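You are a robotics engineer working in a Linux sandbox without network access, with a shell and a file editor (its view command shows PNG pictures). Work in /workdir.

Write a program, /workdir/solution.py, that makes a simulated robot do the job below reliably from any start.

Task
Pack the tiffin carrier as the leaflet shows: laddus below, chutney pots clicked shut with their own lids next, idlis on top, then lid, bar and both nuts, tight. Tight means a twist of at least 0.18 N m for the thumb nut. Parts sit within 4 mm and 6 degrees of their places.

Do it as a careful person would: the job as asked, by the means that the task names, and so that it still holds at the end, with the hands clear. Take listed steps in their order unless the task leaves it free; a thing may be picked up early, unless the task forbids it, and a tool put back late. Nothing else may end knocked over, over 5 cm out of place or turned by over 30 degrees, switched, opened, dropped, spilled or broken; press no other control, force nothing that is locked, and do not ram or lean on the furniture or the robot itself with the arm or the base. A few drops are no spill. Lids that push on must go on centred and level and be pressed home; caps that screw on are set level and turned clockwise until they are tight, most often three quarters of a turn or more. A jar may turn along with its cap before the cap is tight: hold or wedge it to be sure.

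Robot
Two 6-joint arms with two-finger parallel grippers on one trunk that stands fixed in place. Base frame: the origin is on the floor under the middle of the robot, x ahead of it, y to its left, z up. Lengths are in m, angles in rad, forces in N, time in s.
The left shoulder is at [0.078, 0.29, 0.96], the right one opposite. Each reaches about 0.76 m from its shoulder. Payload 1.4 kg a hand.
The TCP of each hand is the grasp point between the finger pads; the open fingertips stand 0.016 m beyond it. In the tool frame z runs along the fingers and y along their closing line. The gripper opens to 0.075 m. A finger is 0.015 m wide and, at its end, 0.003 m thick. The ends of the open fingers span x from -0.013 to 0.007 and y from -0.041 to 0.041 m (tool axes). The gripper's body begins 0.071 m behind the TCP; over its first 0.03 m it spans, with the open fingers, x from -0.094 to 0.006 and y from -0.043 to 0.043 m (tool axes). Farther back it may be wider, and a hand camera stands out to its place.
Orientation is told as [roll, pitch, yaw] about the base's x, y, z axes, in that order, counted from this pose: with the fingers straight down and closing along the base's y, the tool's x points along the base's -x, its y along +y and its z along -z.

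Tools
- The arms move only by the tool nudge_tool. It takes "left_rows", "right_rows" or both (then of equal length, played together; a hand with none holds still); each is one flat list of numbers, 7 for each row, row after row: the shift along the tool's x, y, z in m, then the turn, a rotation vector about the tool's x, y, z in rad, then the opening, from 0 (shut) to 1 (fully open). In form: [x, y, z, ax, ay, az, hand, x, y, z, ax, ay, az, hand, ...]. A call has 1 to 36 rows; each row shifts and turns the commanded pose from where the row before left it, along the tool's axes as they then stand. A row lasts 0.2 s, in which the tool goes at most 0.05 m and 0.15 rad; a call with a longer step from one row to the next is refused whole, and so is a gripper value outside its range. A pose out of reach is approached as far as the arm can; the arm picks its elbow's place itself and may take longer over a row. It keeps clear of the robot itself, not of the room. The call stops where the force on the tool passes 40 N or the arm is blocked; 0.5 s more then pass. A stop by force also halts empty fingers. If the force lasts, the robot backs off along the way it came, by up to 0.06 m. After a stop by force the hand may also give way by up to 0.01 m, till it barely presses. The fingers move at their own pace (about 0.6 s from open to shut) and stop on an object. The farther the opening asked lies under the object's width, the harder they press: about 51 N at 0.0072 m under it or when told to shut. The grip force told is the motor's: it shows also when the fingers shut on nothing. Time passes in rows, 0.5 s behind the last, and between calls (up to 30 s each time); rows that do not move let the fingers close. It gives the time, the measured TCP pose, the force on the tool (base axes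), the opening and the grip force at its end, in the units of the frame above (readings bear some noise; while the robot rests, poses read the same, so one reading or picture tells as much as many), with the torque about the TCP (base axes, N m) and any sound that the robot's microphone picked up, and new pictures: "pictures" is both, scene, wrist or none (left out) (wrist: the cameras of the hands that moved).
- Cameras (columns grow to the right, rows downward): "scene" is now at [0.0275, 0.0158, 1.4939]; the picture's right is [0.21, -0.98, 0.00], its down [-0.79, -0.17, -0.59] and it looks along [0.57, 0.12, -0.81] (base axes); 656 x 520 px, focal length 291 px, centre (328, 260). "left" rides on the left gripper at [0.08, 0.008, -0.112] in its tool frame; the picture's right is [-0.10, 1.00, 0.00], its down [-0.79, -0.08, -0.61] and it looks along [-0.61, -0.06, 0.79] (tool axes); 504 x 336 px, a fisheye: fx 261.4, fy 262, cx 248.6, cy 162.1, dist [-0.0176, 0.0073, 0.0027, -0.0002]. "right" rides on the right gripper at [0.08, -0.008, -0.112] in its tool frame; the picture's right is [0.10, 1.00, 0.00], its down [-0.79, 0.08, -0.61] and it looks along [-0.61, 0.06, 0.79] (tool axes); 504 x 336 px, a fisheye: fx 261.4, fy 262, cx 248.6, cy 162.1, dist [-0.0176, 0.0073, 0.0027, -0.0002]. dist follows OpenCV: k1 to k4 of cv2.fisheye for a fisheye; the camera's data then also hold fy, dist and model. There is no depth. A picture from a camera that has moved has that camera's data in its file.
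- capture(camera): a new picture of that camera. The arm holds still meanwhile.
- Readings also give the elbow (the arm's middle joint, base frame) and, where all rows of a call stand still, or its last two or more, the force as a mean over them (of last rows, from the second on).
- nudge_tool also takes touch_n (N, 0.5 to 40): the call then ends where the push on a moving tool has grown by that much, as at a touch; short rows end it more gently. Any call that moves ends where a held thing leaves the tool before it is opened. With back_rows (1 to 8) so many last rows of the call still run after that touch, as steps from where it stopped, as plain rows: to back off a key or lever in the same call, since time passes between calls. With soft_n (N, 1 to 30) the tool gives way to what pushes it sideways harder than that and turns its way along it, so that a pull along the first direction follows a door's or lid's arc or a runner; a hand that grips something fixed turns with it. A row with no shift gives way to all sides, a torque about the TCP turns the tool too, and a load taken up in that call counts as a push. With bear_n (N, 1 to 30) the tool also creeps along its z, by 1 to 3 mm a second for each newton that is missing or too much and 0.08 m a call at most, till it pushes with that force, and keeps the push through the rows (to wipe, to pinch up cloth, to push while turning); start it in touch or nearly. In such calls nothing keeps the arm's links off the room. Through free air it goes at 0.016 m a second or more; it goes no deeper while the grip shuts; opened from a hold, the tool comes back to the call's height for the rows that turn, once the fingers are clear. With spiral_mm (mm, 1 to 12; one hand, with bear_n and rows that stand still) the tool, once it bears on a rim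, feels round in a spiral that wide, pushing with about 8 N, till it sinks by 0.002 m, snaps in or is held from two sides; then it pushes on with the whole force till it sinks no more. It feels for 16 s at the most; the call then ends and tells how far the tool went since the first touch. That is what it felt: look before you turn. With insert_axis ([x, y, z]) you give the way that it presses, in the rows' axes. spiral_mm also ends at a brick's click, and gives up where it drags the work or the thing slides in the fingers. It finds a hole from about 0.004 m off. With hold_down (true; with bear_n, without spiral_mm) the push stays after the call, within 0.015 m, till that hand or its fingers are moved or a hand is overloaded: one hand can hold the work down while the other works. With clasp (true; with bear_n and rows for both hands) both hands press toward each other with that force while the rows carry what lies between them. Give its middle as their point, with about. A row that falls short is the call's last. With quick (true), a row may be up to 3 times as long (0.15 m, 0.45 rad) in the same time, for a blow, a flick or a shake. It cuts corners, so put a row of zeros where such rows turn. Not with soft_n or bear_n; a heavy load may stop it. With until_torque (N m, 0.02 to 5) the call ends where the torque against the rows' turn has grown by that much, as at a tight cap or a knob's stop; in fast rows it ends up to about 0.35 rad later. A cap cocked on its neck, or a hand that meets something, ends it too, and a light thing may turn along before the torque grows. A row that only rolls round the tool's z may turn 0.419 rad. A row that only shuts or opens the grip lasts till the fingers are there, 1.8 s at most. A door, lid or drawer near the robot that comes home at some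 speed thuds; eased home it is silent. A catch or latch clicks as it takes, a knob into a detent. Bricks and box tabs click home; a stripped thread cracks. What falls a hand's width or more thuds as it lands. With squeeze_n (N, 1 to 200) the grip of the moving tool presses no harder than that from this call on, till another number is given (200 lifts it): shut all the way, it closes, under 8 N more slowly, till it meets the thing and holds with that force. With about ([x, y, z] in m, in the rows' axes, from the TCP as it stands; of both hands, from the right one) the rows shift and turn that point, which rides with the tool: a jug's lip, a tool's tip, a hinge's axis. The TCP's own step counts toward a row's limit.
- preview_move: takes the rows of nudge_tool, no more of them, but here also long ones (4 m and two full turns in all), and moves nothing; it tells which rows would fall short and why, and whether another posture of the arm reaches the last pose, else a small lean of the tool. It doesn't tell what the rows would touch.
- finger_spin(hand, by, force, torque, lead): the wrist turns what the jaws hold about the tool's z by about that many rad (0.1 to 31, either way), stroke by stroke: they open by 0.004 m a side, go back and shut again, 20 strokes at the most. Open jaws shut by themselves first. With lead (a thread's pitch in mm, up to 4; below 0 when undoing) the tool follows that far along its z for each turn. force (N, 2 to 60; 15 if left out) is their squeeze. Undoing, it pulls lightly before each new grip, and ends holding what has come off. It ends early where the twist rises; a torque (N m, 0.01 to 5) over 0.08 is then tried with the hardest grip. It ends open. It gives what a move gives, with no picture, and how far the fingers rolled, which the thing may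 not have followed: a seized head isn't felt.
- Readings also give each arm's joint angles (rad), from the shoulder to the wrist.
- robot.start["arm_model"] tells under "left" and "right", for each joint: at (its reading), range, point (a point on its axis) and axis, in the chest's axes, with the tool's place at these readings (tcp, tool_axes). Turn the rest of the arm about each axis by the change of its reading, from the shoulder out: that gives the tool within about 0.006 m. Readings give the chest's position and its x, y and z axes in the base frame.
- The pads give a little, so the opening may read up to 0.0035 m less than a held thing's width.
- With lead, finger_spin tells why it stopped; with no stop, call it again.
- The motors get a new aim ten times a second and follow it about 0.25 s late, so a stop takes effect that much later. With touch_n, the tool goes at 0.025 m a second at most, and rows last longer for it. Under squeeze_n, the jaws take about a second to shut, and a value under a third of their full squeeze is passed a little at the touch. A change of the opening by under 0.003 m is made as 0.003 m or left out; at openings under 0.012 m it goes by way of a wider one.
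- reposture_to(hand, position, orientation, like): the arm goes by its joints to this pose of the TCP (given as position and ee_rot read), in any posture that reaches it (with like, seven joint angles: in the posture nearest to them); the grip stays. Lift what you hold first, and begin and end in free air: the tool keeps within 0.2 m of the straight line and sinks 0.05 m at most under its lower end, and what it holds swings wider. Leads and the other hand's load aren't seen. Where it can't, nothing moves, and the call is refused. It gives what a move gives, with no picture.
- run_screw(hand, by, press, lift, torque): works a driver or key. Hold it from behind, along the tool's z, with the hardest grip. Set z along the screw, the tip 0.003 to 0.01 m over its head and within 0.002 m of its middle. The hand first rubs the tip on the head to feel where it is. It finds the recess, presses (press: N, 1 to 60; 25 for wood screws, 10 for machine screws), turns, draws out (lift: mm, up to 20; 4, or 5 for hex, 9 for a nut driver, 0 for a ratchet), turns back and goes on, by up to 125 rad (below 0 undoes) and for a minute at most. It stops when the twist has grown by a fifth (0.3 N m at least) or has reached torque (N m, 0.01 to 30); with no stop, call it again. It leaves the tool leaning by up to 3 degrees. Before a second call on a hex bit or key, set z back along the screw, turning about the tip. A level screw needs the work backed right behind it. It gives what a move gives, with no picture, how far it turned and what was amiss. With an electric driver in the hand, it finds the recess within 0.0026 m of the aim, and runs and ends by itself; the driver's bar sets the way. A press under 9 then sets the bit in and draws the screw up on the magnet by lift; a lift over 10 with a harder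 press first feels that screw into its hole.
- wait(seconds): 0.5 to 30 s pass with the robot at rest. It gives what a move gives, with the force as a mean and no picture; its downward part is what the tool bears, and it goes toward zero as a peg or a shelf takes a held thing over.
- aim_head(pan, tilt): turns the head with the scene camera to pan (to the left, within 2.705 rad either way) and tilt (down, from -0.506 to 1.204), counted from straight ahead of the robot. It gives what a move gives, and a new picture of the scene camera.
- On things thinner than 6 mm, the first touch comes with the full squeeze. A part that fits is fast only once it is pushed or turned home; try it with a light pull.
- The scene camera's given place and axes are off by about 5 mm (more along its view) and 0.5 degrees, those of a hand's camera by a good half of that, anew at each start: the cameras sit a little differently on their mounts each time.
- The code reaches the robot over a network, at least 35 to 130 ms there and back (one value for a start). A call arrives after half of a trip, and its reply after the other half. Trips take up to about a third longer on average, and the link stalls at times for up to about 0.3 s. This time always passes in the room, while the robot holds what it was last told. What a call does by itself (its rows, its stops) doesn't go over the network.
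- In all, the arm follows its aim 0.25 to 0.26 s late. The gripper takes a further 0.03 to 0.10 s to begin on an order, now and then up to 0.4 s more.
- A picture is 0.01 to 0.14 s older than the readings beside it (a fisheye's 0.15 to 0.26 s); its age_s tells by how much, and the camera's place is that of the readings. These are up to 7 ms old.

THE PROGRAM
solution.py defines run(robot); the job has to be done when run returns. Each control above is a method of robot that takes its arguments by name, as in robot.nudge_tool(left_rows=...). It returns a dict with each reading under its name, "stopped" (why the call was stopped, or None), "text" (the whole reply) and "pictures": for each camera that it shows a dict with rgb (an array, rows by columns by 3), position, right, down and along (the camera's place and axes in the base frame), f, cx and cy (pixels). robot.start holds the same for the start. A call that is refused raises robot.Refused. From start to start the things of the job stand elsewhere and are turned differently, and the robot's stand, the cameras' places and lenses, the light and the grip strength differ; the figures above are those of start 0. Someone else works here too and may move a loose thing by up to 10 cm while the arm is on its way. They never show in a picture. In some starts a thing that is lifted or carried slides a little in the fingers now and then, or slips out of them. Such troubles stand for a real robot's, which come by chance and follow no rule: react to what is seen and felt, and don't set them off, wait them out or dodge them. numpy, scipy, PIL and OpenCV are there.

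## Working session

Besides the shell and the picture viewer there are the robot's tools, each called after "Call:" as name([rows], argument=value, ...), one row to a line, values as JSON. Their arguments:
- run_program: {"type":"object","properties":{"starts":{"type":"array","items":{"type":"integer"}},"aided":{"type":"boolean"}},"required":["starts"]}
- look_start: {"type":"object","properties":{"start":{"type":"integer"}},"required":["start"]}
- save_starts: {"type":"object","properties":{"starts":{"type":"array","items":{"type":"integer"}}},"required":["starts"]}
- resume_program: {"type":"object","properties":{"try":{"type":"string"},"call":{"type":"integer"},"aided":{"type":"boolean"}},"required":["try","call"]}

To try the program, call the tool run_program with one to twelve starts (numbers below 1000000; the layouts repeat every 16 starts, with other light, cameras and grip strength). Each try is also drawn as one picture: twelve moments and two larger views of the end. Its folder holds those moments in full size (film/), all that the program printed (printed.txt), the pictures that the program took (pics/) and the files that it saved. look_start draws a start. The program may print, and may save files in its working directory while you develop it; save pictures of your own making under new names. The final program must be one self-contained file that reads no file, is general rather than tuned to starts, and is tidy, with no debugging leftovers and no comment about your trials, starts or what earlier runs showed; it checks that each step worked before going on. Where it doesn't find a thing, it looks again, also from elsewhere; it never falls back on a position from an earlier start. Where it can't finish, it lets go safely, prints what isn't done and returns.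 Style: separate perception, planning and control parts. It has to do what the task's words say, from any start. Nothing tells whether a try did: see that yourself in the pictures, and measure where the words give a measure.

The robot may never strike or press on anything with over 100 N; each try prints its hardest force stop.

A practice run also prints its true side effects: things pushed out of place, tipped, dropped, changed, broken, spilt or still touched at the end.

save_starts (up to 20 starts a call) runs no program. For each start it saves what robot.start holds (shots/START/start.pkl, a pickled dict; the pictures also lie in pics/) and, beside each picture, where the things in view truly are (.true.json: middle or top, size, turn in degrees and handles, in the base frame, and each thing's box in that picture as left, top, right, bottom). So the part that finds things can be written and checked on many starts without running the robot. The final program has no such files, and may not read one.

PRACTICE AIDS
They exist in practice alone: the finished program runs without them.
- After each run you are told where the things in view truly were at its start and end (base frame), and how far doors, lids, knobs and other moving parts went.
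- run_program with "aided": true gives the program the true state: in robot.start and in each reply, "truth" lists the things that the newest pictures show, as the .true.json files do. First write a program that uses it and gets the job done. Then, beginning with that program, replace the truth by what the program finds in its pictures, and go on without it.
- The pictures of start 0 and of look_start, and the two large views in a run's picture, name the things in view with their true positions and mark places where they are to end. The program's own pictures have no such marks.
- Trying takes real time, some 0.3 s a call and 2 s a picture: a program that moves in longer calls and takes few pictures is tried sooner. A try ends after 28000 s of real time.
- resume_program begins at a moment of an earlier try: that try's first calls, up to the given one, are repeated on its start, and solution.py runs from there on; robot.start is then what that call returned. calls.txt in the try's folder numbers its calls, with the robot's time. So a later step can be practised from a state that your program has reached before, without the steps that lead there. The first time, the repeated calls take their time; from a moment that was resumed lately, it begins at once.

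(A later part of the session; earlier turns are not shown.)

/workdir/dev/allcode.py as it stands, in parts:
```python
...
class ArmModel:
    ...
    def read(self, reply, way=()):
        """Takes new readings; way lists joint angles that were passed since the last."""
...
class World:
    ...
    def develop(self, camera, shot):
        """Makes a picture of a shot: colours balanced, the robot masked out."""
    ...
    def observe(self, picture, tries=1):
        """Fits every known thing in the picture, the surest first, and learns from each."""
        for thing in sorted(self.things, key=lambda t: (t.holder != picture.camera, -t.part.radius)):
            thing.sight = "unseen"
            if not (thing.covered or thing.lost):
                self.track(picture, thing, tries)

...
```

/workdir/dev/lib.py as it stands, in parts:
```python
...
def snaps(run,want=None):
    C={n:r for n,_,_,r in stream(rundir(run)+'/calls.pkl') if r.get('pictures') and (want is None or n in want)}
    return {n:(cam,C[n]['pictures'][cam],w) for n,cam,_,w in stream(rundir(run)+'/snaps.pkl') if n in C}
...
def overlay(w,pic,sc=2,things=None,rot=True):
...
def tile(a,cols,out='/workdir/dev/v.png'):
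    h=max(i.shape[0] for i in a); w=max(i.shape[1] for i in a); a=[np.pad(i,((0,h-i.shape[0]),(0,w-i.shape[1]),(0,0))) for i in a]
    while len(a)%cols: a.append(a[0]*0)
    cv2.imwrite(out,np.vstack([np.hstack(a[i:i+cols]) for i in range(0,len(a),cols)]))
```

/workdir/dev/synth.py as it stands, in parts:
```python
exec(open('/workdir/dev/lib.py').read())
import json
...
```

Call:
run_program(starts=[1,6,11,0], aided=true)

```text
start 1: the program ran to its end; ended at 353 s after 170 calls; force stops 0; side effects: ti tin is still touched; picture: runs/013_start1/film.png
truly, at the start (base frame, m): tiffin frame middle [0.384, 0.082, 0.831], turned -9.0 degrees; divided tin middle [0.347, 0.379, 0.768], turned -43.0 degrees; pot tin middle [0.481, 0.54, 0.768], turned -33.0 degrees; divided tin middle [0.498, 0.397, 0.768], turned -41.0 degrees; tiffin lid middle [0.33, 0.522, 0.753], turned -35.0 degrees; laddu middle [0.273, -0.068, 0.763], turned -89.0 degrees; idli middle [0.346, -0.067, 0.755], turned -89.0 degrees; laddu middle [0.275, -0.14, 0.763], turned -89.0 degrees; idli middle [0.348, -0.139, 0.755], turned -89.0 degrees; laddu middle [0.276, -0.212, 0.763], turned -89.0 degrees; idli middle [0.349, -0.211, 0.755], turned -89.0 degrees; laddu middle [0.277, -0.284, 0.763], turned -89.0 degrees; idli middle [0.35, -0.283, 0.755], turned -89.0 degrees; chutney pot middle [0.419, -0.065, 0.757], turned -89.0 degrees; chutney pot middle [0.423, -0.281, 0.757], turned -89.0 degrees; carrying bar middle [0.493, -0.122, 0.772], turned -89.0 degrees
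truly, at the end (base frame, m): tiffin frame middle [0.27, 0.077, 0.831], turned -27.0 degrees; divided tin middle [0.347, 0.379, 0.768], turned -43.0 degrees; divided tin middle [0.268, 0.072, 0.908], turned -25.0 degrees; tiffin lid middle [0.33, 0.522, 0.753], turned -35.0 degrees; laddu middle [0.273, -0.068, 0.763], turned -89.0 degrees; idli middle [0.346, -0.067, 0.755], turned -89.0 degrees; laddu middle [0.275, -0.14, 0.763], turned -89.0 degrees; idli middle [0.348, -0.139, 0.755], turned -89.0 degrees; laddu middle [0.276, -0.212, 0.763], turned -89.0 degrees; idli middle [0.349, -0.211, 0.755], turned -89.0 degrees; laddu middle [0.277, -0.284, 0.763], turned -89.0 degrees; idli middle [0.35, -0.283, 0.755], turned -89.0 degrees; chutney pot middle [0.419, -0.065, 0.757], turned -89.0 degrees; chutney pot middle [0.423, -0.281, 0.757], turned -89.0 degrees; carrying bar middle [0.493, -0.122, 0.772], turned -89.0 degrees; chutney pot lid middle [0.422, -0.209, 0.749], turned -89.0 degrees
[81] frame [256.8  69.3 740. ] 149.84685245526939
calls 170 clock 352.6 real 342 cpu 17

start 6: the program ran to its end; ended at 312 s after 118 calls; force stops 0; side effects: ti tin is still touched; picture: runs/013_start6/film.png
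truly, at the start (base frame, m): tiffin frame middle [0.538, -0.036, 0.831], turned 34.0 degrees; divided tin middle [0.464, 0.215, 0.768], turned -58.0 degrees; pot tin middle [0.634, 0.337, 0.768], turned -48.0 degrees; divided tin middle [0.615, 0.195, 0.768], turned -56.0 degrees; tiffin lid middle [0.484, 0.358, 0.753], turned -50.0 degrees; laddu middle [0.426, -0.229, 0.763], turned -86.0 degrees; idli middle [0.499, -0.223, 0.755], turned -86.0 degrees; laddu middle [0.431, -0.301, 0.763], turned -86.0 degrees; idli middle [0.504, -0.295, 0.755], turned -86.0 degrees; laddu middle [0.436, -0.372, 0.763], turned -86.0 degrees; idli middle [0.498, -0.353, 0.755], turned 90.0 degrees; laddu middle [0.441, -0.444, 0.763], turned -86.0 degrees; idli middle [0.514, -0.439, 0.755], turned -86.0 degrees; chutney pot middle [0.572, -0.218, 0.757], turned -86.0 degrees; chutney pot middle [0.587, -0.434, 0.757], turned -86.0 degrees; carrying bar middle [0.649, -0.271, 0.772], turned -86.0 degrees
truly, at the end (base frame, m): tiffin frame middle [0.483, -0.06, 0.831], turned 59.0 degrees; divided tin middle [0.411, -0.061, 0.907], turned -57.0 degrees; pot tin middle [0.634, 0.337, 0.768], turned -48.0 degrees; divided tin middle [0.615, 0.195, 0.768], turned -56.0 degrees; tiffin lid middle [0.484, 0.358, 0.753], turned -50.0 degrees; laddu middle [0.426, -0.229, 0.763], turned -86.0 degrees; idli middle [0.499, -0.223, 0.755], turned -86.0 degrees; laddu middle [0.431, -0.301, 0.763], turned -86.0 degrees; idli middle [0.504, -0.295, 0.755], turned -86.0 degrees; laddu middle [0.436, -0.372, 0.763], turned -86.0 degrees; idli middle [0.498, -0.353, 0.755], turned 90.0 degrees; laddu middle [0.441, -0.444, 0.763], turned -86.0 degrees; idli middle [0.514, -0.439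, 0.755], turned -86.0 degrees; chutney pot middle [0.572, -0.218, 0.757], turned -86.0 degrees; chutney pot middle [0.587, -0.434, 0.757], turned -86.0 degrees; carrying bar middle [0.649, -0.271, 0.772], turned -86.0 degrees
[79] frame [411.8 -63.2 740. ] 123.73123542287465
calls 118 clock 312.1 real 282 cpu 16

start 11: the program ran to its end; ended at 289 s after 114 calls; force stops 0; side effects: ti tin is still touched; picture: runs/013_start11/film.png
truly, at the start (base frame, m): tiffin frame middle [0.441, 0.14, 0.831], turned -127.0 degrees; divided tin middle [0.396, 0.367, 0.768], turned -47.0 degrees; pot tin middle [0.54, 0.519, 0.768], turned -37.0 degrees; divided tin middle [0.547, 0.376, 0.768], turned -45.0 degrees; tiffin lid middle [0.388, 0.511, 0.753], turned -39.0 degrees; laddu middle [0.34, -0.062, 0.763], turned -91.0 degrees; idli middle [0.413, -0.064, 0.755], turned -91.0 degrees; laddu middle [0.339, -0.134, 0.763], turned -91.0 degrees; idli middle [0.392, -0.118, 0.755], turned -173.0 degrees; laddu middle [0.337, -0.206, 0.763], turned -91.0 degrees; idli middle [0.41, -0.208, 0.755], turned -91.0 degrees; laddu middle [0.335, -0.278, 0.763], turned -91.0 degrees; idli middle [0.408, -0.28, 0.755], turned -91.0 degrees; chutney pot middle [0.486, -0.066, 0.757], turned -91.0 degrees; chutney pot middle [0.481, -0.282, 0.757], turned -91.0 degrees; carrying bar middle [0.558, -0.125, 0.772], turned -91.0 degrees
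truly, at the end (base frame, m): tiffin frame middle [0.355, 0.085, 0.831], turned 159.0 degrees; divided tin middle [0.354, 0.075, 0.908], turned -32.0 degrees; pot tin middle [0.54, 0.519, 0.768], turned -37.0 degrees; divided tin middle [0.547, 0.376, 0.768], turned -45.0 degrees; tiffin lid middle [0.388, 0.511, 0.753], turned -39.0 degrees; laddu middle [0.34, -0.062, 0.763], turned -91.0 degrees; idli middle [0.413, -0.064, 0.755], turned -91.0 degrees; laddu middle [0.339, -0.134, 0.763], turned -91.0 degrees; idli middle [0.392, -0.118, 0.755], turned -173.0 degrees; laddu middle [0.337, -0.206, 0.763], turned -91.0 degrees; idli middle [0.41, -0.208, 0.755], turned -91.0 degrees; laddu middle [0.335, -0.278, 0.763], turned -91.0 degrees; idli middle [0.408, -0.28, 0.755], turned -91.0 degrees; chutney pot middle [0.486, -0.066, 0.757], turned -91.0 degrees; chutney pot middle [0.481, -0.282, 0.757], turned -91.0 degrees; carrying bar middle [0.558, -0.125, 0.772], turned -91.0 degrees
[72] frame [335.8  68.8 740. ] -34.332227340382445
calls 114 clock 289.1 real 265 cpu 16

start 0: the program ran to its end; ended at 301 s after 120 calls; force stops 0; side effects: ti tin is still touched; picture: runs/013_start0/film.png
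truly, at the start (base frame, m): tiffin frame middle [0.545, 0.167, 0.831], turned -90.0 degrees; divided tin middle [0.475, 0.415, 0.768], turned -49.0 degrees; pot tin middle [0.625, 0.561, 0.768], turned -39.0 degrees; divided tin middle [0.627, 0.417, 0.768], turned -47.0 degrees; tiffin lid middle [0.473, 0.559, 0.753], turned -41.0 degrees; laddu middle [0.437, -0.033, 0.763], turned -95.0 degrees; idli middle [0.51, -0.04, 0.755], turned -95.0 degrees; laddu middle [0.431, -0.105, 0.763], turned -95.0 degrees; idli middle [0.503, -0.111, 0.755], turned -95.0 degrees; laddu middle [0.424, -0.176, 0.763], turned -95.0 degrees; idli middle [0.497, -0.183, 0.755], turned -95.0 degrees; laddu middle [0.418, -0.248, 0.763], turned -95.0 degrees; idli middle [0.49, -0.255, 0.755], turned -95.0 degrees; chutney pot middle [0.583, -0.046, 0.757], turned -95.0 degrees; chutney pot middle [0.563, -0.261, 0.757], turned -95.0 degrees; carrying bar middle [0.65, -0.11, 0.772], turned -95.0 degrees
truly, at the end (base frame, m): tiffin frame middle [0.403, 0.112, 0.831], turned -38.0 degrees; divided tin middle [0.403, 0.111, 0.907], turned -38.0 degrees; pot tin middle [0.625, 0.561, 0.768], turned -39.0 degrees; divided tin middle [0.627, 0.417, 0.768], turned -47.0 degrees; tiffin lid middle [0.473, 0.559, 0.753], turned -41.0 degrees; laddu middle [0.437, -0.033, 0.763], turned -95.0 degrees; idli middle [0.51, -0.04, 0.755], turned -95.0 degrees; laddu middle [0.431, -0.105, 0.763], turned -95.0 degrees; idli middle [0.503, -0.111, 0.755], turned -95.0 degrees; laddu middle [0.424, -0.176, 0.763], turned -95.0 degrees; idli middle [0.497, -0.183, 0.755], turned -95.0 degrees; laddu middle [0.418, -0.248, 0.763], turned -95.0 degrees; idli middle [0.49, -0.255, 0.755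], turned -95.0 degrees; chutney pot middle [0.583, -0.046, 0.757], turned -95.0 degrees; chutney pot middle [0.563, -0.261, 0.757], turned -95.0 degrees; carrying bar middle [0.65, -0.11, 0.772], turned -95.0 degrees
[72] frame [403.2 110.2 740. ] 142.15112870177728
calls 120 clock 300.6 real 279 cpu 16
```

```bash
cd /workdir/runs; sed -n '/CHECKPOINT surveyed/,$p' 013_start6/log.txt | cut -c1-200 | grep -v pulse' '; echo; sed -n '/CHECKPOINT surveyed/,/CHECKPOINT frame/p' 013_start11/log.txt | cut -c1-200 | grep -v pulse' '
```

```text
[60] CHECKPOINT surveyed
[61] look s cam 3.1mm 0.21deg tra:100 tra:100 fra:88 idl:100 idl:100 idl:100 redC:72 greC:70 red:92 gre:82 bar:77 nut:50 lad:88 lad:92 idl:100 lad:84 nut:67 pot:65 div:84 div:77 lid:73
[62]   move r 19 [479. -76. 925.] err [-2.1  0.4  0.5] 0.3deg dq [ 3. -3.  4.  4.  1.  4.] bend 0.67 F [-5.8, -3.1, -2.2] w 30.3
[63] look r cam 1.5mm 0.13deg tra:100 tra:100 fra:97 idl:100 redC:82 greC:92 gre:100 bar:100 nut:93 pot:97 div:73 div:77
[64]   move r 7 [482. -76. 895.] err [0.4 0.5 4.3] 0.5deg dq [ 1. -9. -0.  0.  1. -0.] bend 0.81 F [-2.7, -2.2, -1.1] w 30.3
[68]   settle True 4 pulses [-0.4 -0.5 -5.7 -3.6  9.  -0.8] -> [ 0.3  0.   0.2  7.3 -5.3  2.2]
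[69] look r cam 0.9mm 0.13deg tra:100 tra:100 fra:88 idl:95 idl:93 redC:88 greC:89 gre:100 bar:100 nut:83 pot:57 div:61 div:69
[71]   move r 6 [474. -81. 900.] err [-6.9 -3.7 -8.9] 2.3deg dq [-0. 10. 16. 14. -1.  1.] bend 0.73 F [-7.8, -4.5, -7.9] w 5.4
[72] look r cam 0.8mm 0.12deg tra:98 tra:100 fra:93(7.2,2.4) idl:100 idl:95 redC:85 greC:93 gre:100 bar:99 nut:86 pot:78 div:67 div:79
[74]   move r 48 [ 456. -121.  898.] err [-1.4  1.5 -6.6] 0.8deg dq [ 3. 13.  6. -7. -4.  4.] bend 0.90 F [-1.0, 0.0, -5.9] w 5.4
[75] look r cam 0.6mm 0.24deg tra:97 fra!0(0.7,0.0) div:68
[76]   move r 5 [ 455. -125.  893.] err [-3.3 -2.7  4.7] 1.1deg dq [ -6.  -1. -16.  35.  -9.  -4.] bend 0.93 F [4.6, 1.0, 1.7] w 5.4
[78]   move r 11 [ 458. -125.  942.] err [ 3.6  0.9 -1.2] 0.7deg dq [ -0.   5.  -4. -12.   1.   1.] bend 0.71 F [-4.6, -1.5, -3.6] w 17.3
[79] look r cam 0.4mm 0.19deg tra:97 fra!26 div!34 div:71
[79] frame [411.8 -63.2 740. ] 123.73123542287465
[80]   move r 25 [386. -70. 943.] err [-1.  -0.  -0.1] 0.3deg dq [ 1.  1. -1.  5.  0.  5.] bend 1.32 F [2.1, 1.9, 0.3] w 17.3
[81] look r cam 0.6mm 0.07deg tra:100 tra:100 fra!25 idl:93 idl:87 redC:80 greC:88 gre:100 bar:94 nut:81 lad:100 div:69 div:77
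[82]   move r 27 [ 370. -105.  937.] err [ 1.1 -0.8 -0.1] 0.4deg dq [ -4.  -1.   2.  -4.  -2. -10.] bend 1.90 F [0.0, 1.0, -1.2] w 17.3
[83] look r cam 0.3mm 0.17deg tra:100 fra!27 div:62 div:73
[84]   move r 32 [429. -57. 913.] err [ 0.2 -0.9  1.6] 0.5deg dq [ 1. -4.  1.  1.  7. -2.] bend 0.60 F [0.1, -0.1, 0.0] w 17.3
[85] look r cam 0.9mm 0.12deg tra:100 tra:94 fra!20 lad:94 idl:93 idl:97 idl:97 redC:75 greC:82 red:88 gre:88 bar:74 nut:64 lad:97 lad:100 idl:97 lad:100 pot:78 div:89 div:77
[86]   move r 18 [ 210. -300. 1000.] err [-0.1 -0.2  0.2] 0.2deg dq [-0. -2.  0. -0. -1. -4.] bend 1.71 F [-0.9, 0.9, -1.6] w 17.3
[87]   move l 29 [394. -56. 932.] err [-0.2 -0.8  0.3] 0.7deg dq [  2.  -5.   8. -10.   4.  11.] bend 0.99 F [-1.2, 0.6, -0.9] w 75.1
[88] look l cam 0.7mm 0.18deg tra:100 fra!30 idl:95 idl:97 redC:79 greC:50 gre:100 bar:94 lad:77 idl:97 lad:84
[89]   move l 24 [377. -71. 976.] err [-0.7 -1.8 -0.1] 0.2deg dq [ 4.  1. -1. -3.  0.  2.] bend 0.60 F [-2.7, 3.2, -1.9] w 75.1
[90] look l cam 0.9mm 0.23deg tra:100 tra:100 fra!24 idl:93 idl:93 redC:68 greC:75 red:100 gre:100 bar:88 idl:100 div:63 div:60
[92]   move l 39 [367. -31. 936.] err [ 1.3 -1.8  1.6] 0.3deg dq [ 0.  3. -7. -1.  1.  2.] bend 1.59 F [3.5, -3.4, 0.9] w 75.1
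[93] look l cam 0.8mm 0.10deg tra:100 fra!21 idl:100 idl:91 redC:79 gre:100 bar:98 lad:88 lad:76 idl:94 lad:94
[95]   move l 40 [141. 481. 990.] err [ 1.1  0.9 -0.1] 0.3deg dq [ 2.  2. -2. -3. -1. -2.] bend 1.63 F [0.6, -1.5, -1.5] w 75.1
[95] CHECKPOINT frame
[96]   move l 33 [409. 205. 823.] err [ 1.3 -0.5  0.9] 0.4deg dq [-2. -1. -2. -2. -5.  1.] bend 1.65 F [-2.4, -0.6, -0.5] w 18.0
[97] look l cam 0.9mm 0.18deg fra!17 div:82 div:74
[98]   move l 8 [407. 206. 786.] err [-1.6  0.2 -1.9] 0.2deg dq [ 0.  2.  5. -4. -0. -1.] bend 1.70 F [-2.2, 0.4, -1.6] w 18.0
[100]   settle True 2 pulses [ 1.6 -0.2  0.9 -0.7 -3.4  1.8] -> [-0.2  0.2 -0.5 -3.   5.3 -1.9]
[101] look l cam 0.6mm 0.14deg fra!0 div:80 div:62
[103]   move l 6 [408. 206. 807.] err [-0.5  0.   0.2] 0.3deg dq [-0.  2. -5.  8. -1. -0.] bend 1.67 F [2.4, 0.3, -1.5] w 4.4
[104] look l cam 0.5mm 0.09deg div:71(2.2,1.9) div:67
[105]   move l 23 [355. -73. 934.] err [-1.  -0.9  0.1] 0.3deg dq [ 1. -3.  5. -4. -4.  4.] bend 0.69 F [-1.8, 3.4, -2.9] w 4.4
[106] look l cam 0.0mm 0.00deg fra!0 div:62(0.1,0.1)
[106] [ -0.8   1.8 146.3   4.3   3.2   1.3]
[106] CHECKPOINT hover
[109]   settle True 3 pulses [ 1.   1.4 -8.9  5.  -1.8 -1.3] -> [  0.    0.1  -0.1 -15.6  -5.7   0.6]
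[110] look l cam 0.0mm 0.00deg div:59(0.3,0.1)
[110] [  0.8   0.  137.7  -4.5 -17.   -1.7]
[110]   settle True 0 pulses [  0.2   0.   -0.3 -16.6  -5.7   1.7] -> [  0.2   0.   -0.3 -16.6  -5.7   1.7]
[111] look l cam 0.0mm 0.00deg div:59(0.2,0.1)
[111] [  0.9   0.1 137.8  -4.3 -17.5  -2.4]
[117]   settle True 6 pulses [  0.4  -0.   -0.4 -17.   -6.2   2.4] -> [  0.   -0.1  -0.6 -19.2  -5.8   0.6]
[118] look l cam 0.0mm 0.00deg div:59(0.1,0.0)
[118] [  1.   -0.2 138.1  -6.1 -19.6  -1.1]
[118] CHECKPOINT aligned

[56] CHECKPOINT surveyed
[57] look s cam 2.0mm 0.12deg tra:100 tra:100 fra:100 lad:94 idl:100 idl:100 idl:100 idl:100 greC:82 red:92 gre:88 bar:77 nut:88 lad:100 lad:100 lad:100 redC:72 nut:83 div:74 pot:73 div:88 lid:85
[58]   move l 27 [390.  96. 923.] err [-2.1  1.5 -1.9] 0.5deg dq [-0. -1.  8.  1. -0.  0.] bend 1.32 F [-0.4, 0.1, -0.8] w 30.2
[59] look l cam 0.3mm 0.18deg tra:100 fra:69 lad:91 idl:97 idl:100 idl:100 idl:100 greC:70 red:72 gre:100 lad:84 lad:91 lad:81 redC:70 nut:50
[60]   move l 7 [393.  92. 891.] err [ 0.6 -0.8  0.7] 0.1deg dq [ 2.  2. -6.  4.  3.  2.] bend 1.40 F [1.4, -0.6, -1.0] w 30.2
[61]   settle True 1 pulses [-0.4  1.  -1.7 -0.3  0.2 -0.7] -> [-0.8 -0.1 -0.5 -6.  -0.4 -1.1]
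[62] look l cam 0.8mm 0.13deg tra:98 fra:55 lad:100 idl:97 idl:100 idl:97 idl:90 greC:70 red:57 gre:100 nut!35 lad:84 lad:100 lad:85 redC:84
[64]   move l 6 [388.  96. 901.] err [-5.6  2.2 -8.9] 2.0deg dq [-0. 16. 11.  8. -8. -1.] bend 1.35 F [2.1, -1.9, -4.5] w 5.4
[65] look l cam 0.8mm 0.25deg tra:94 fra:74(1.8,0.3) lad:94 idl:100 idl:100 idl:100 idl:93 greC:72 red:68 gre:98 bar:65 lad:91 lad:97 lad:89 redC:80 nut:57
[67]   move l 34 [276. 113. 904.] err [11.1 -3.4  1.1] 2.7deg dq [ -4.   0.  -5. -38.  20.   6.] bend 1.77 F [-0.5, 0.0, -4.0] w 5.4
[68] look l cam 1.9mm 0.31deg tra:98 fra!0(0.7,0.0) lad:88 idl:94 idl:100 idl:93 idl:90 greC:66 red:100 gre:85 bar:50 lad:75 lad:94 lad:92 redC:93
[69]   move l 7 [275. 113. 902.] err [11.2 -3.9 17. ] 3.3deg dq [ -4. -30. -38.  13.  19.   1.] bend 1.79 F [0.2, 0.7, 8.8] w 5.4
[71]   move l 11 [279. 110. 953.] err [ 2.1 -0.5  3.2] 1.0deg dq [-4. -9. -2. -4. -0. -7.] bend 1.64 F [0.9, -0.1, -1.0] w 17.3
[72] look l cam 0.5mm 0.08deg tra:97 fra!11 lad:91 idl:96 idl:100 idl:100 greC:79 gre:82 bar:84 lad:75 lad:94 lad:75 redC:74
[72] frame [335.8  68.8 740. ] -34.332227340382445
[73]   move l 25 [320.  78. 949.] err [-2.  -0.2 -1.5] 0.3deg dq [ 4. -2.  8. -3. -0. -1.] bend 1.44 F [-3.0, 2.3, -2.6] w 17.3
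[74] look l cam 0.5mm 0.30deg tra:100 fra!4 lad:91 idl:100 idl:100 idl:97 idl:100 greC:62 gre:100 lad:88 lad:97 lad:50 redC:53 div:71
[75]   move l 24 [316.  40. 911.] err [-1.4  1.4 -0.2] 0.5deg dq [ 1. -2.  6.  3.  0. -3.] bend 1.05 F [0.8, -0.2, 0.2] w 17.3
[76] look l cam 1.6mm 0.33deg tra:95 fra!10 lad:100 idl:100 idl:100 idl:97 idl:97 greC:72 red:100 gre:95 bar:93 nut:71 lad:67 lad:66 redC:60 nut:90
[77]   move l 15 [294. 133. 967.] err [-1.  -0.6  0.8] 0.4deg dq [ 2. -6.  3. -2. -4.  4.] bend 2.00 F [0.2, 1.1, -1.4] w 17.3
[78] look l cam 0.7mm 0.09deg tra:100 fra!19 lad:97 idl:100 idl:100 idl:100 gre:72 bar:78 lad:78 lad:92 redC:68
[80]   move l 39 [141. 479. 990.] err [ 0.5 -1.5 -0.4] 0.3deg dq [ 3. -0.  2.  2. -2.  7.] bend 1.64 F [0.8, 0.1, -0.6] w 17.3
[81]   move r 19 [315.  47. 949.] err [-0.8  0.8  1.1] 0.2deg dq [ 2. -0. -4.  3. -2.  2.] bend 1.23 F [1.0, 0.7, 0.7] w 75.1
[82] look r cam 1.0mm 0.24deg tra:76 fra!9 gre:100 bar:100 div:100 div:73
[83]   move r 22 [293.  20. 945.] err [-0.8  0.5 -0.6] 0.2deg dq [ 2. -2.  6. -8. -0.  1.] bend 1.84 F [0.3, 1.6, -1.3] w 75.1
[84] look r cam 0.3mm 0.11deg tra:94 fra!26 div:74 div:71
[86]   move r 40 [341.  67. 932.] err [-0.6 -0.8  0.4] 0.4deg dq [ 2.  0. -3.  7.  6.  2.] bend 0.69 F [-1.1, -1.0, -1.1] w 75.1
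[87] look r cam 0.7mm 0.17deg tra:98 fra!7 lad:91 idl:100 idl:100 idl:87 gre:100 bar:87 lad:91 lad:84 lad:53 redC:55 nut:53 div:73
[88]   move r 20 [ 211. -300. 1000.] err [0.6 0.2 0.1] 0.8deg dq [ 8. -8.  3. -7.  7.  4.] bend 1.74 F [0.0, 0.0, 0.3] w 75.1
[88] CHECKPOINT frame
```

View /workdir/runs/013_start6/film.png

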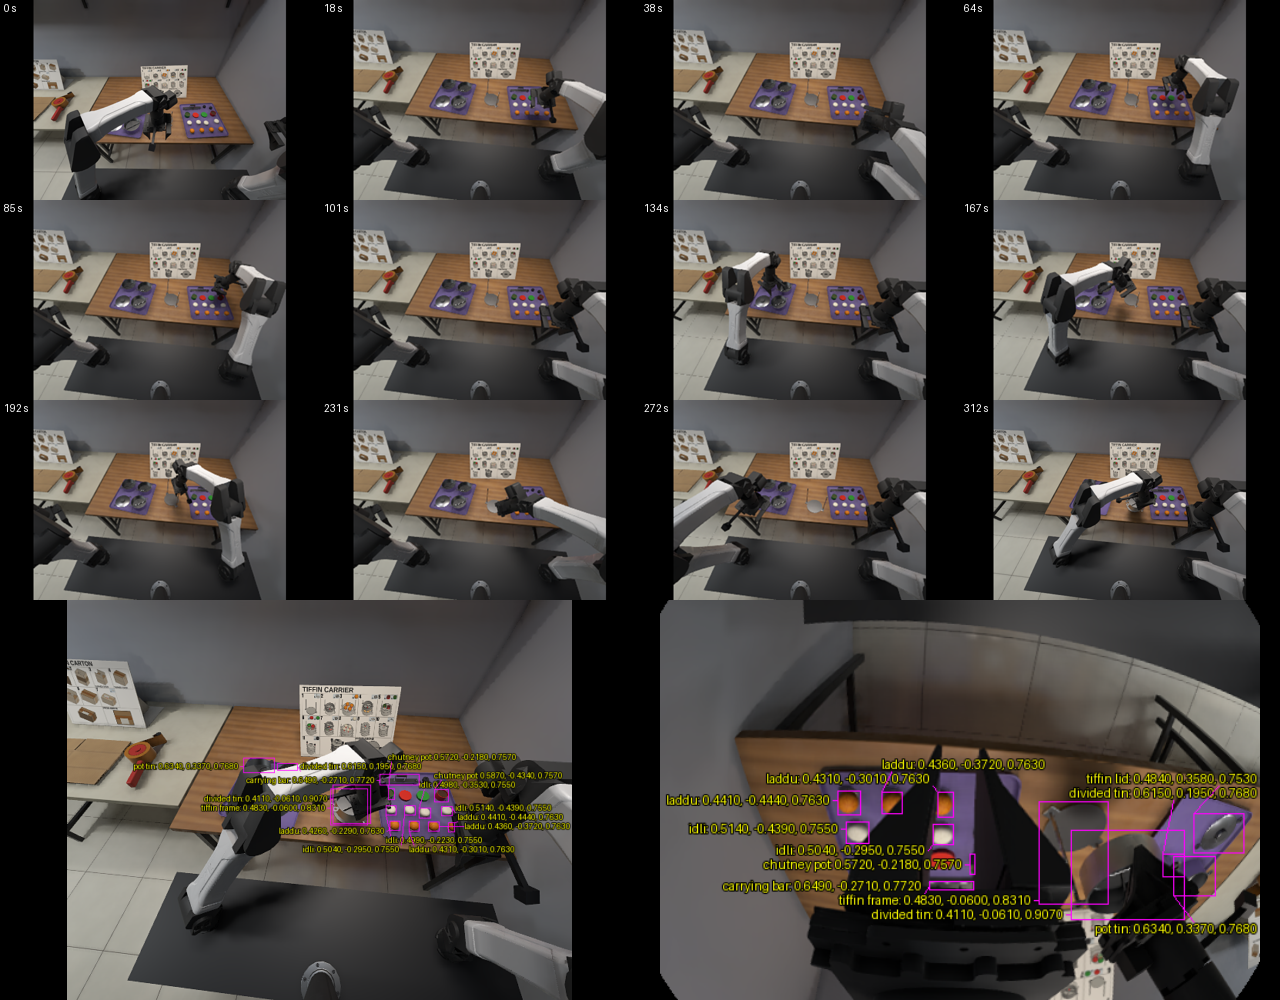

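```bash
cd /workdir; cat > dev/ov.py <<'E'
# usage: ov.py scale cols run:call ...   overlay of the belief after the look
exec(open('/workdir/dev/lib.py').read())
ims=[]
for spec in sys.argv[3:]:
    run,*ns=spec.split(':'); ns=list(map(int,ns)); S=snaps(run,ns)
    for n in ns:
        cam,shot,w=S[n]; p=w.develop(cam,shot); w.observe(p,2); im=overlay(w,p,2)
        im=cv2.resize(im,(int(504*float(sys.argv[1])),int(336*float(sys.argv[1]))),interpolation=cv2.INTER_AREA); cv2.putText(im,'%s %d'%(run,n),(5,18),0,.55,(0,255,255),2); ims.append(im)
tile(ims,int(sys.argv[2]))
E
python3 dev/ov.py 1 3 013_start6:69:72:75 013_start11:62:65:68; sed -n '/CHECKPOINT surveyed/,/\] frame/p' runs/013_start1/log.txt runs/013_start0/log.txt| cut -c1-160 | grep -v pulse' '
```

```text
[65] CHECKPOINT surveyed
[66] look s cam 3.1mm 0.19deg tra:100 tra:100 fra:80(1.2,0.3) lad:97 idl:100 idl:100 idl:100 idl:100 greC:90 red:90 gre:82 bar:60 nut:74 redC:85 lad:100 lad:100
[68]   move l 34 [307.  95. 926.] err [1.1 1.2 0.1] 0.3deg dq [-6.  2. -3.  2. -1. -0.] bend 1.41 F [1.1, -0.7, 0.0] w 29.4
[69] look l cam 1.0mm 0.20deg tra:94 fra:68 lad:81 idl:100 idl:100 greC:60 red:100 bar:72 redC:56 lad:83
[70]   move l 7 [307.  94. 892.] err [ 1.1 -0.4  0. ] 0.4deg dq [-1. -1.  1. -5.  0. -3.] bend 1.52 F [-0.9, 0.3, -0.8] w 29.4
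[71]   settle True 1 pulses [-1.   0.5 -1.   3.6  3.9  2.9] -> [-0.7  0.3 -0.8  2.2  2.1  2.2]
[72] look l cam 0.3mm 0.15deg tra:84 fra:71 lad:62 greC:60 red!0 bar:73 redC:56
[74]   move l 6 [300.  98. 904.] err [-5.7  4.8 -7.9] 2.4deg dq [-3. 17. 13. 12. -7. -3.] bend 1.48 F [-1.1, 1.6, -5.9] w 5.5
[75] look l cam 0.1mm 0.17deg tra:95 fra:89(1.0,0.5) lad:78 gre:75 bar:80 lad:53
[76]   move l 12 [206. 102. 900.] err [-5.5  1.4 -6.1] 2.4deg dq [  0.  23.   3.  10. -21.   0.] bend 1.81 F [1.4, -2.3, -5.9] w 5.5
[77] look l cam 0.8mm 0.31deg tra:88 fra!16(0.2,0.0) lad:62 idl:100 idl:100 idl:100 greC:68 gre:74 bar:64 redC:59 lad!0
[78]   move l 5 [203. 105. 895.] err [-7.7  5.1  5.3] 2.2deg dq [ -2.  -9. -11.  53. -21.   0.] bend 1.85 F [-0.8, -1.3, 1.4] w 5.5
[80]   move l 11 [206. 101. 946.] err [ 2.1 -3.   1.2] 1.0deg dq [-5. -0. -6. -8. -8. -1.] bend 1.69 F [0.2, -1.1, 0.1] w 17.4
[81] look l cam 0.2mm 0.13deg tra:97 lad:84 idl:97 idl:100 idl:50 greC!31 gre:75 bar:76 redC:54
[81] frame [256.8  69.3 740. ] 149.84685245526939
[57] CHECKPOINT surveyed
[58] look s cam 3.3mm 0.19deg tra:100 tra:100 fra:93 lad:97 lad:84 idl:100 idl:100 idl:100 redC:68 greC:70 red:100 gre:92 bar:87 nut:88 nut:86 lad:100 lad:97 id
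[59]   move l 25 [541. 238. 924.] err [ 0.7  0.1 -0.2] 0.4deg dq [ -3.   9. -16.  10.  -6.   1.] bend 0.56 F [-5.1, 0.4, -2.8] w 30.1
[60] look l cam 0.3mm 0.10deg tra:97 fra:83 lad:84 lad:88 idl:100 idl:100 redC:71 gre:100 div:91
[61]   move l 7 [541. 236. 890.] err [ 0.5 -1.5 -0.8] 0.3deg dq [ 4. -2.  6. -9.  2.  1.] bend 0.74 F [-1.8, 0.5, -1.5] w 30.1
[62]   settle True 1 pulses [-0.5  1.5 -0.2 -1.   4.   2.2] -> [ 0.1  0.2 -0.  -3.9  0.9  0.7]
[63] look l cam 1.3mm 0.24deg tra:100 fra:92 lad:96 lad:97 idl:100 idl:100 redC:77 gre:100 lad:100 div:94
[65]   move l 6 [537. 241. 898.] err [ -4.5   2.1 -11.5] 2.1deg dq [-1. 19.  9.  6.  8.  1.] bend 0.66 F [-1.4, -0.9, -5.8] w 5.6
[66] look l cam 0.6mm 0.18deg tra:97 fra:90(7.1,2.2) lad:93 lad:88 idl:100 idl:100 redC:70 gre:86 bar:69 lad:96 div:96
[67]   move l 24 [352. 147. 896.] err [-5.9  2.8 -8.9] 2.4deg dq [ 1. 22.  7. 13. -1. -3.] bend 1.67 F [1.3, 0.1, -6.9] w 5.6
[68] look l cam 1.2mm 0.20deg tra:100 tra:100 fra:75(4.1,4.2) lad:100 lad:100 idl:97 idl:97 idl:97 redC:78 greC:82 gre:90 bar:92 lad:100 idl:97 div:77 div:56
[69]   move l 7 [351. 151. 894.] err [-10.2   6.7   7.1] 3.0deg dq [ -3.  -9. -23.  84.   4.   7.] bend 1.68 F [-0.2, 0.8, 4.4] w 5.6
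[71]   move l 9 [370. 140. 951.] err [ 3.2 -1.4  4.4] 1.1deg dq [ 1. -5. -9. -4.  3.  2.] bend 1.52 F [-1.1, 1.4, -2.2] w 17.5
[72] look l cam 0.6mm 0.17deg tra:100 tra:100 fra:90(5.0,3.2) lad:91 lad:88 idl:97 idl:97 idl:97 redC:65 greC:65 gre:100 bar:94 lad:100 lad:72 idl:97 div:81 div
[72] frame [403.2 110.2 740. ] 142.15112870177728
```

View /workdir/dev/v.png

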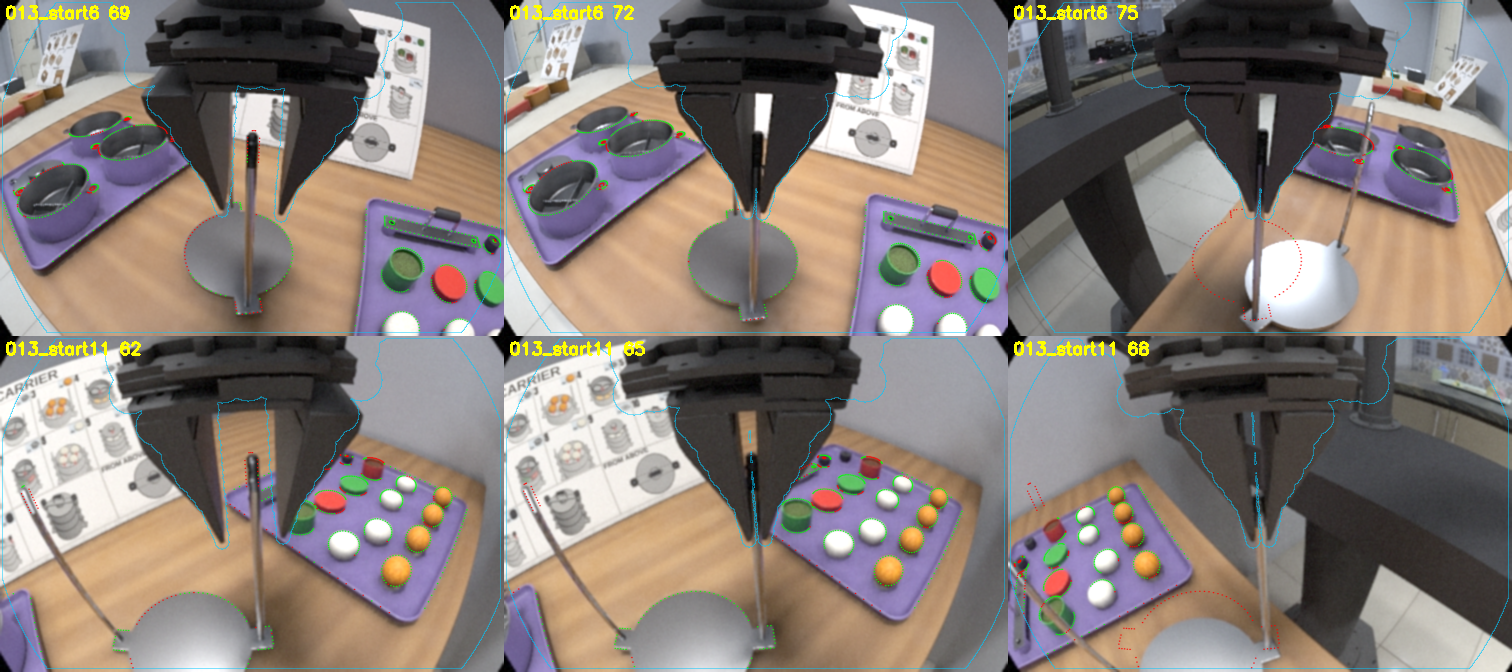

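```bash
cd /workdir; sed -n '/CHECKPOINT frame/,$p' runs/013_start0/log.txt| cut -c1-160;  sed -n '/CHECKPOINT frame/,$p' runs/013_start1/log.txt| cut -c1-160 | grep -v 'pulse ' | tail -14; python3 dev/ov.py 1.45 2 013_start0:$(grep 'look l' runs/013_start0/log.txt | tail -5 | sed 's/^\[\([0-9]*\)\].*/\1/' | sed -n '1p;2p;5p' | paste -sd:) 013_start1:170
```

```text
[88] CHECKPOINT frame
[89]   move l 27 [420. 386. 822.] err [-0.6 -0.9 -0.6] 0.2deg dq [ 2. -1.  4. -3.  1.  6.] bend 1.47 F [-1.0, -1.1, -1.2] w 17.5
[90] look l cam 0.7mm 0.19deg fra:61(1.1,0.1) div:82 div:75 lid:97
[91]   move l 7 [423. 387. 791.] err [2.3 0.1 1.8] 0.6deg dq [ 0. -4. -2. -3. -1. -2.] bend 1.51 F [1.6, 0.8, -0.6] w 17.5
[92]      pulse [0.  6.4 2.8 0.  3.4 2.7] got [ 1.4  8.8  2.2 -0.4  1.2  5.3]
[93]      pulse [ 0.  -0.2  0.   0.   6.6  0. ] got [  0.  -11.4   0.1   0.6   6.3  -0.5]
[94]      pulse [0.  9.3 0.  0.  0.  0. ] got [-0.3 11.  -0.1 -0.3 -0.5  0.4]
[94]   settle True 3 pulses [-2.3 -0.1 -2.9 -0.5  9.5  2.9] -> [ 0.2  0.   0.4 -4.2 -2.4 -1.1]
[95] look l cam 0.6mm 0.09deg fra:50 div:64 div:66 lid:100
[97]   move l 6 [418. 386. 810.] err [-2.1 -1.5  1.8] 0.4deg dq [ 3. -6.  2. 10.  0.  0.] bend 1.49 F [-0.5, 0.4, -1.7] w 3.8
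[98] look l cam 1.0mm 0.15deg fra:63 div:76 div:79(1.9,2.5) lid:97
[99]   move l 24 [360.  71. 935.] err [ 0.9 -1.9 -0.3] 0.4deg dq [  1.  11. -16.   7.  -4.   5.] bend 1.10 F [1.5, -1.2, -1.1] w 3.8
[100] look l cam 0.2mm 0.18deg tra:97 lad:71 lad:81 lad:56 div:69(0.2,0.1)
[100] [ -2.8   1.2 146.    6.3  -1.4   3.8]
[100] CHECKPOINT hover
[101]      pulse [ 0.  15.   7.6  1.9  5.9 -3.1] got [-0.1 23.   0.   0.3  3.9 -4.1]
[102]      pulse [ 0.  -2.9  5.9  3.   1.5  0.1] got [-0.5 -0.2 -0.3  0.7  0.1  1.6]
[103]      pulse [ 0.  -2.6  5.7  2.7  0.  -1.3] got [-2.1 -1.   0.3  0.5 -1.2 -0.9]
[104]      pulse [ 0.   0.   2.8  4.6 -4.6 -1.9] got [-0.5  0.5  1.1 -0.1 -0.2 -5.6]
[105]      pulse [ 0.  -3.4  4.9  1.9 -5.8  2.1] got [-0.5 -6.9 10.4  1.5 -7.8  3.1]
[106]      pulse [ 0.  -0.7  0.  -2.8  0.  -1.4] got [ 0.6 -0.4 -0.2 -1.   0.5 -1.5]
[107]      pulse [ 0.   0.   0.  -1.5  2.2  0. ] got [ 0.5 -0.9  1.1 -2.5  1.6  0.5]
[108]      pulse [0. 0. 0. 0. 2. 0.] got [ 1.   0.3 -0.2  0.6  0.2 -0. ]
[109]      pulse [ 0.   0.   0.  -0.8  4.4  1.5] got [-1.  -0.5 -0.1 -4.   3.4  4.4]
[110]      pulse [ 0.   0.   2.8  0.  -2.2 -2.6] got [-0.5  0.3 -0.2  0.4 -3.7 -0.5]
[111]      pulse [ 0.  -1.2  2.7  0.   0.  -2.9] got [ 1.6 -0.3  0.4 -0.1  1.5 -0.7]
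[112]      pulse [0.  0.  2.1 0.  3.5 0. ] got [0.4 1.  5.7 0.7 5.  0.3]
[113]      pulse [ 0.  -3.5  0.  -3.5 -1.5 -1.2] got [-0.1 -2.   0.5 -2.2 -1.1 -0. ]
[114]      pulse [ 0.  -1.8  0.  -2.   0.  -0.8] got [-1.3  0.4 -0.8  0.7  0.1 -3.1]
[115]      pulse [ 0.  -2.1  0.  -1.6 -4.3  0. ] got [ 1.7 -0.4 -0.5 -1.7 -1.6  0.6]
[116]      pulse [0.  0.  0.  0.  2.7 1.5] got [ 0.2 -0.1  0.3 -0.5  3.1  1. ]
[116]   settle True 16 pulses [-1.7  2.5 -8.6  4.2 -4.9 -3.8] -> [ -0.1   0.1   0.1 -10.9 -20.    0.2]
[117] look l cam 0.4mm 0.12deg tra:85 lad:81 lad:62 div:67(0.1,0.0)
[117] [  1.2   0.7 136.9   4.2 -24.6  -0.5]
[118]      pulse [ 0.  -1.8  0.   0.   2.6 -0.1] got [-0.5 -2.5 -0.3  0.4  1.4 -3.4]
[118]   settle True 1 pulses [  0.4   0.3   0.5 -11.6 -22.1   0.5] -> [ -0.1  -0.   -0.6 -11.6 -19.1   3.7]
[119] look l cam 0.1mm 0.04deg tra:88 lad:59 lad:53 lad:69 div:70(0.1,0.0)
[119] [  0.9   0.  138.    2.8 -22.6  -3.2]
[119]   settle True 0 pulses [ -0.1  -0.   -0.6 -11.5 -19.6   3.2] -> [ -0.1  -0.   -0.6 -11.5 -19.6   3.2]
[120] look l cam 0.1mm 0.01deg tra:88 lad:59 lad:59 lad:69 div:66(0.0,0.0)
[120] [  0.9   0.1 138.    2.7 -22.6  -3.2]
[120] CHECKPOINT aligned
[106]   move l 29 [225.  24. 936.] err [ 0.4 -0.1 -0.6] 0.5deg dq [-4. -2.  6. -7. -7. -4.] bend 1.33 F [-2.4, 2.7, -3.3] w 4.4
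[107] look l cam 1.1mm 0.07deg tra:92 tra:100 lad:94 idl:83 idl:100 idl:100 red:75 lad:81 lad:81 lad:59 div:70(0.4,0.1)
[107] [ -0.6   0.8 145.7   6.5  -1.6   0.2]
[107] CHECKPOINT hover
[127]   settle False 20 pulses [-0.4  0.8 -8.3  5.2 -4.3 -0.2] -> [ -0.4  -0.1  -0.4 -11.8 -24.1  -0.5]
[128] look l cam 0.4mm 0.04deg tra:95 tra:100 fra!15 lad:100 idl:93 idl:100 idl:100 red!23 lad:88 lad:91 lad:53 div:65(0.1,0.1)
[128] [  0.7  -0.1 138.   -1.1 -27.1  -0.9]
[148]   settle False 20 pulses [ -0.4   0.1  -0.6 -12.7 -24.    0.9] -> [ -0.3   0.   -0.3  -5.3 -22.5  -2.2]
[149] look l cam 0.3mm 0.05deg tra:93 tra:100 fra!7 lad:100 idl:88 idl:100 idl:97 lad:75 lad:88 div:67(0.0,0.0)
[149] [  0.8   0.1 137.8   4.1 -23.    2. ]
[169]   settle False 20 pulses [ -0.2   0.   -0.4  -6.2 -22.5  -2. ] -> [ -0.4  -0.   -0.3  -1.9 -26.   -2.7]
[170] look l cam 0.1mm 0.05deg tra:93 tra:100 fra!11 lad:91 idl:88 idl:100 idl:100 lad:66 lad:91 lad!31 div:71(0.1,0.1)
[170] [  0.8   0.  137.7   7.4 -24.6   2.5]
[170] CHECKPOINT aligned
```

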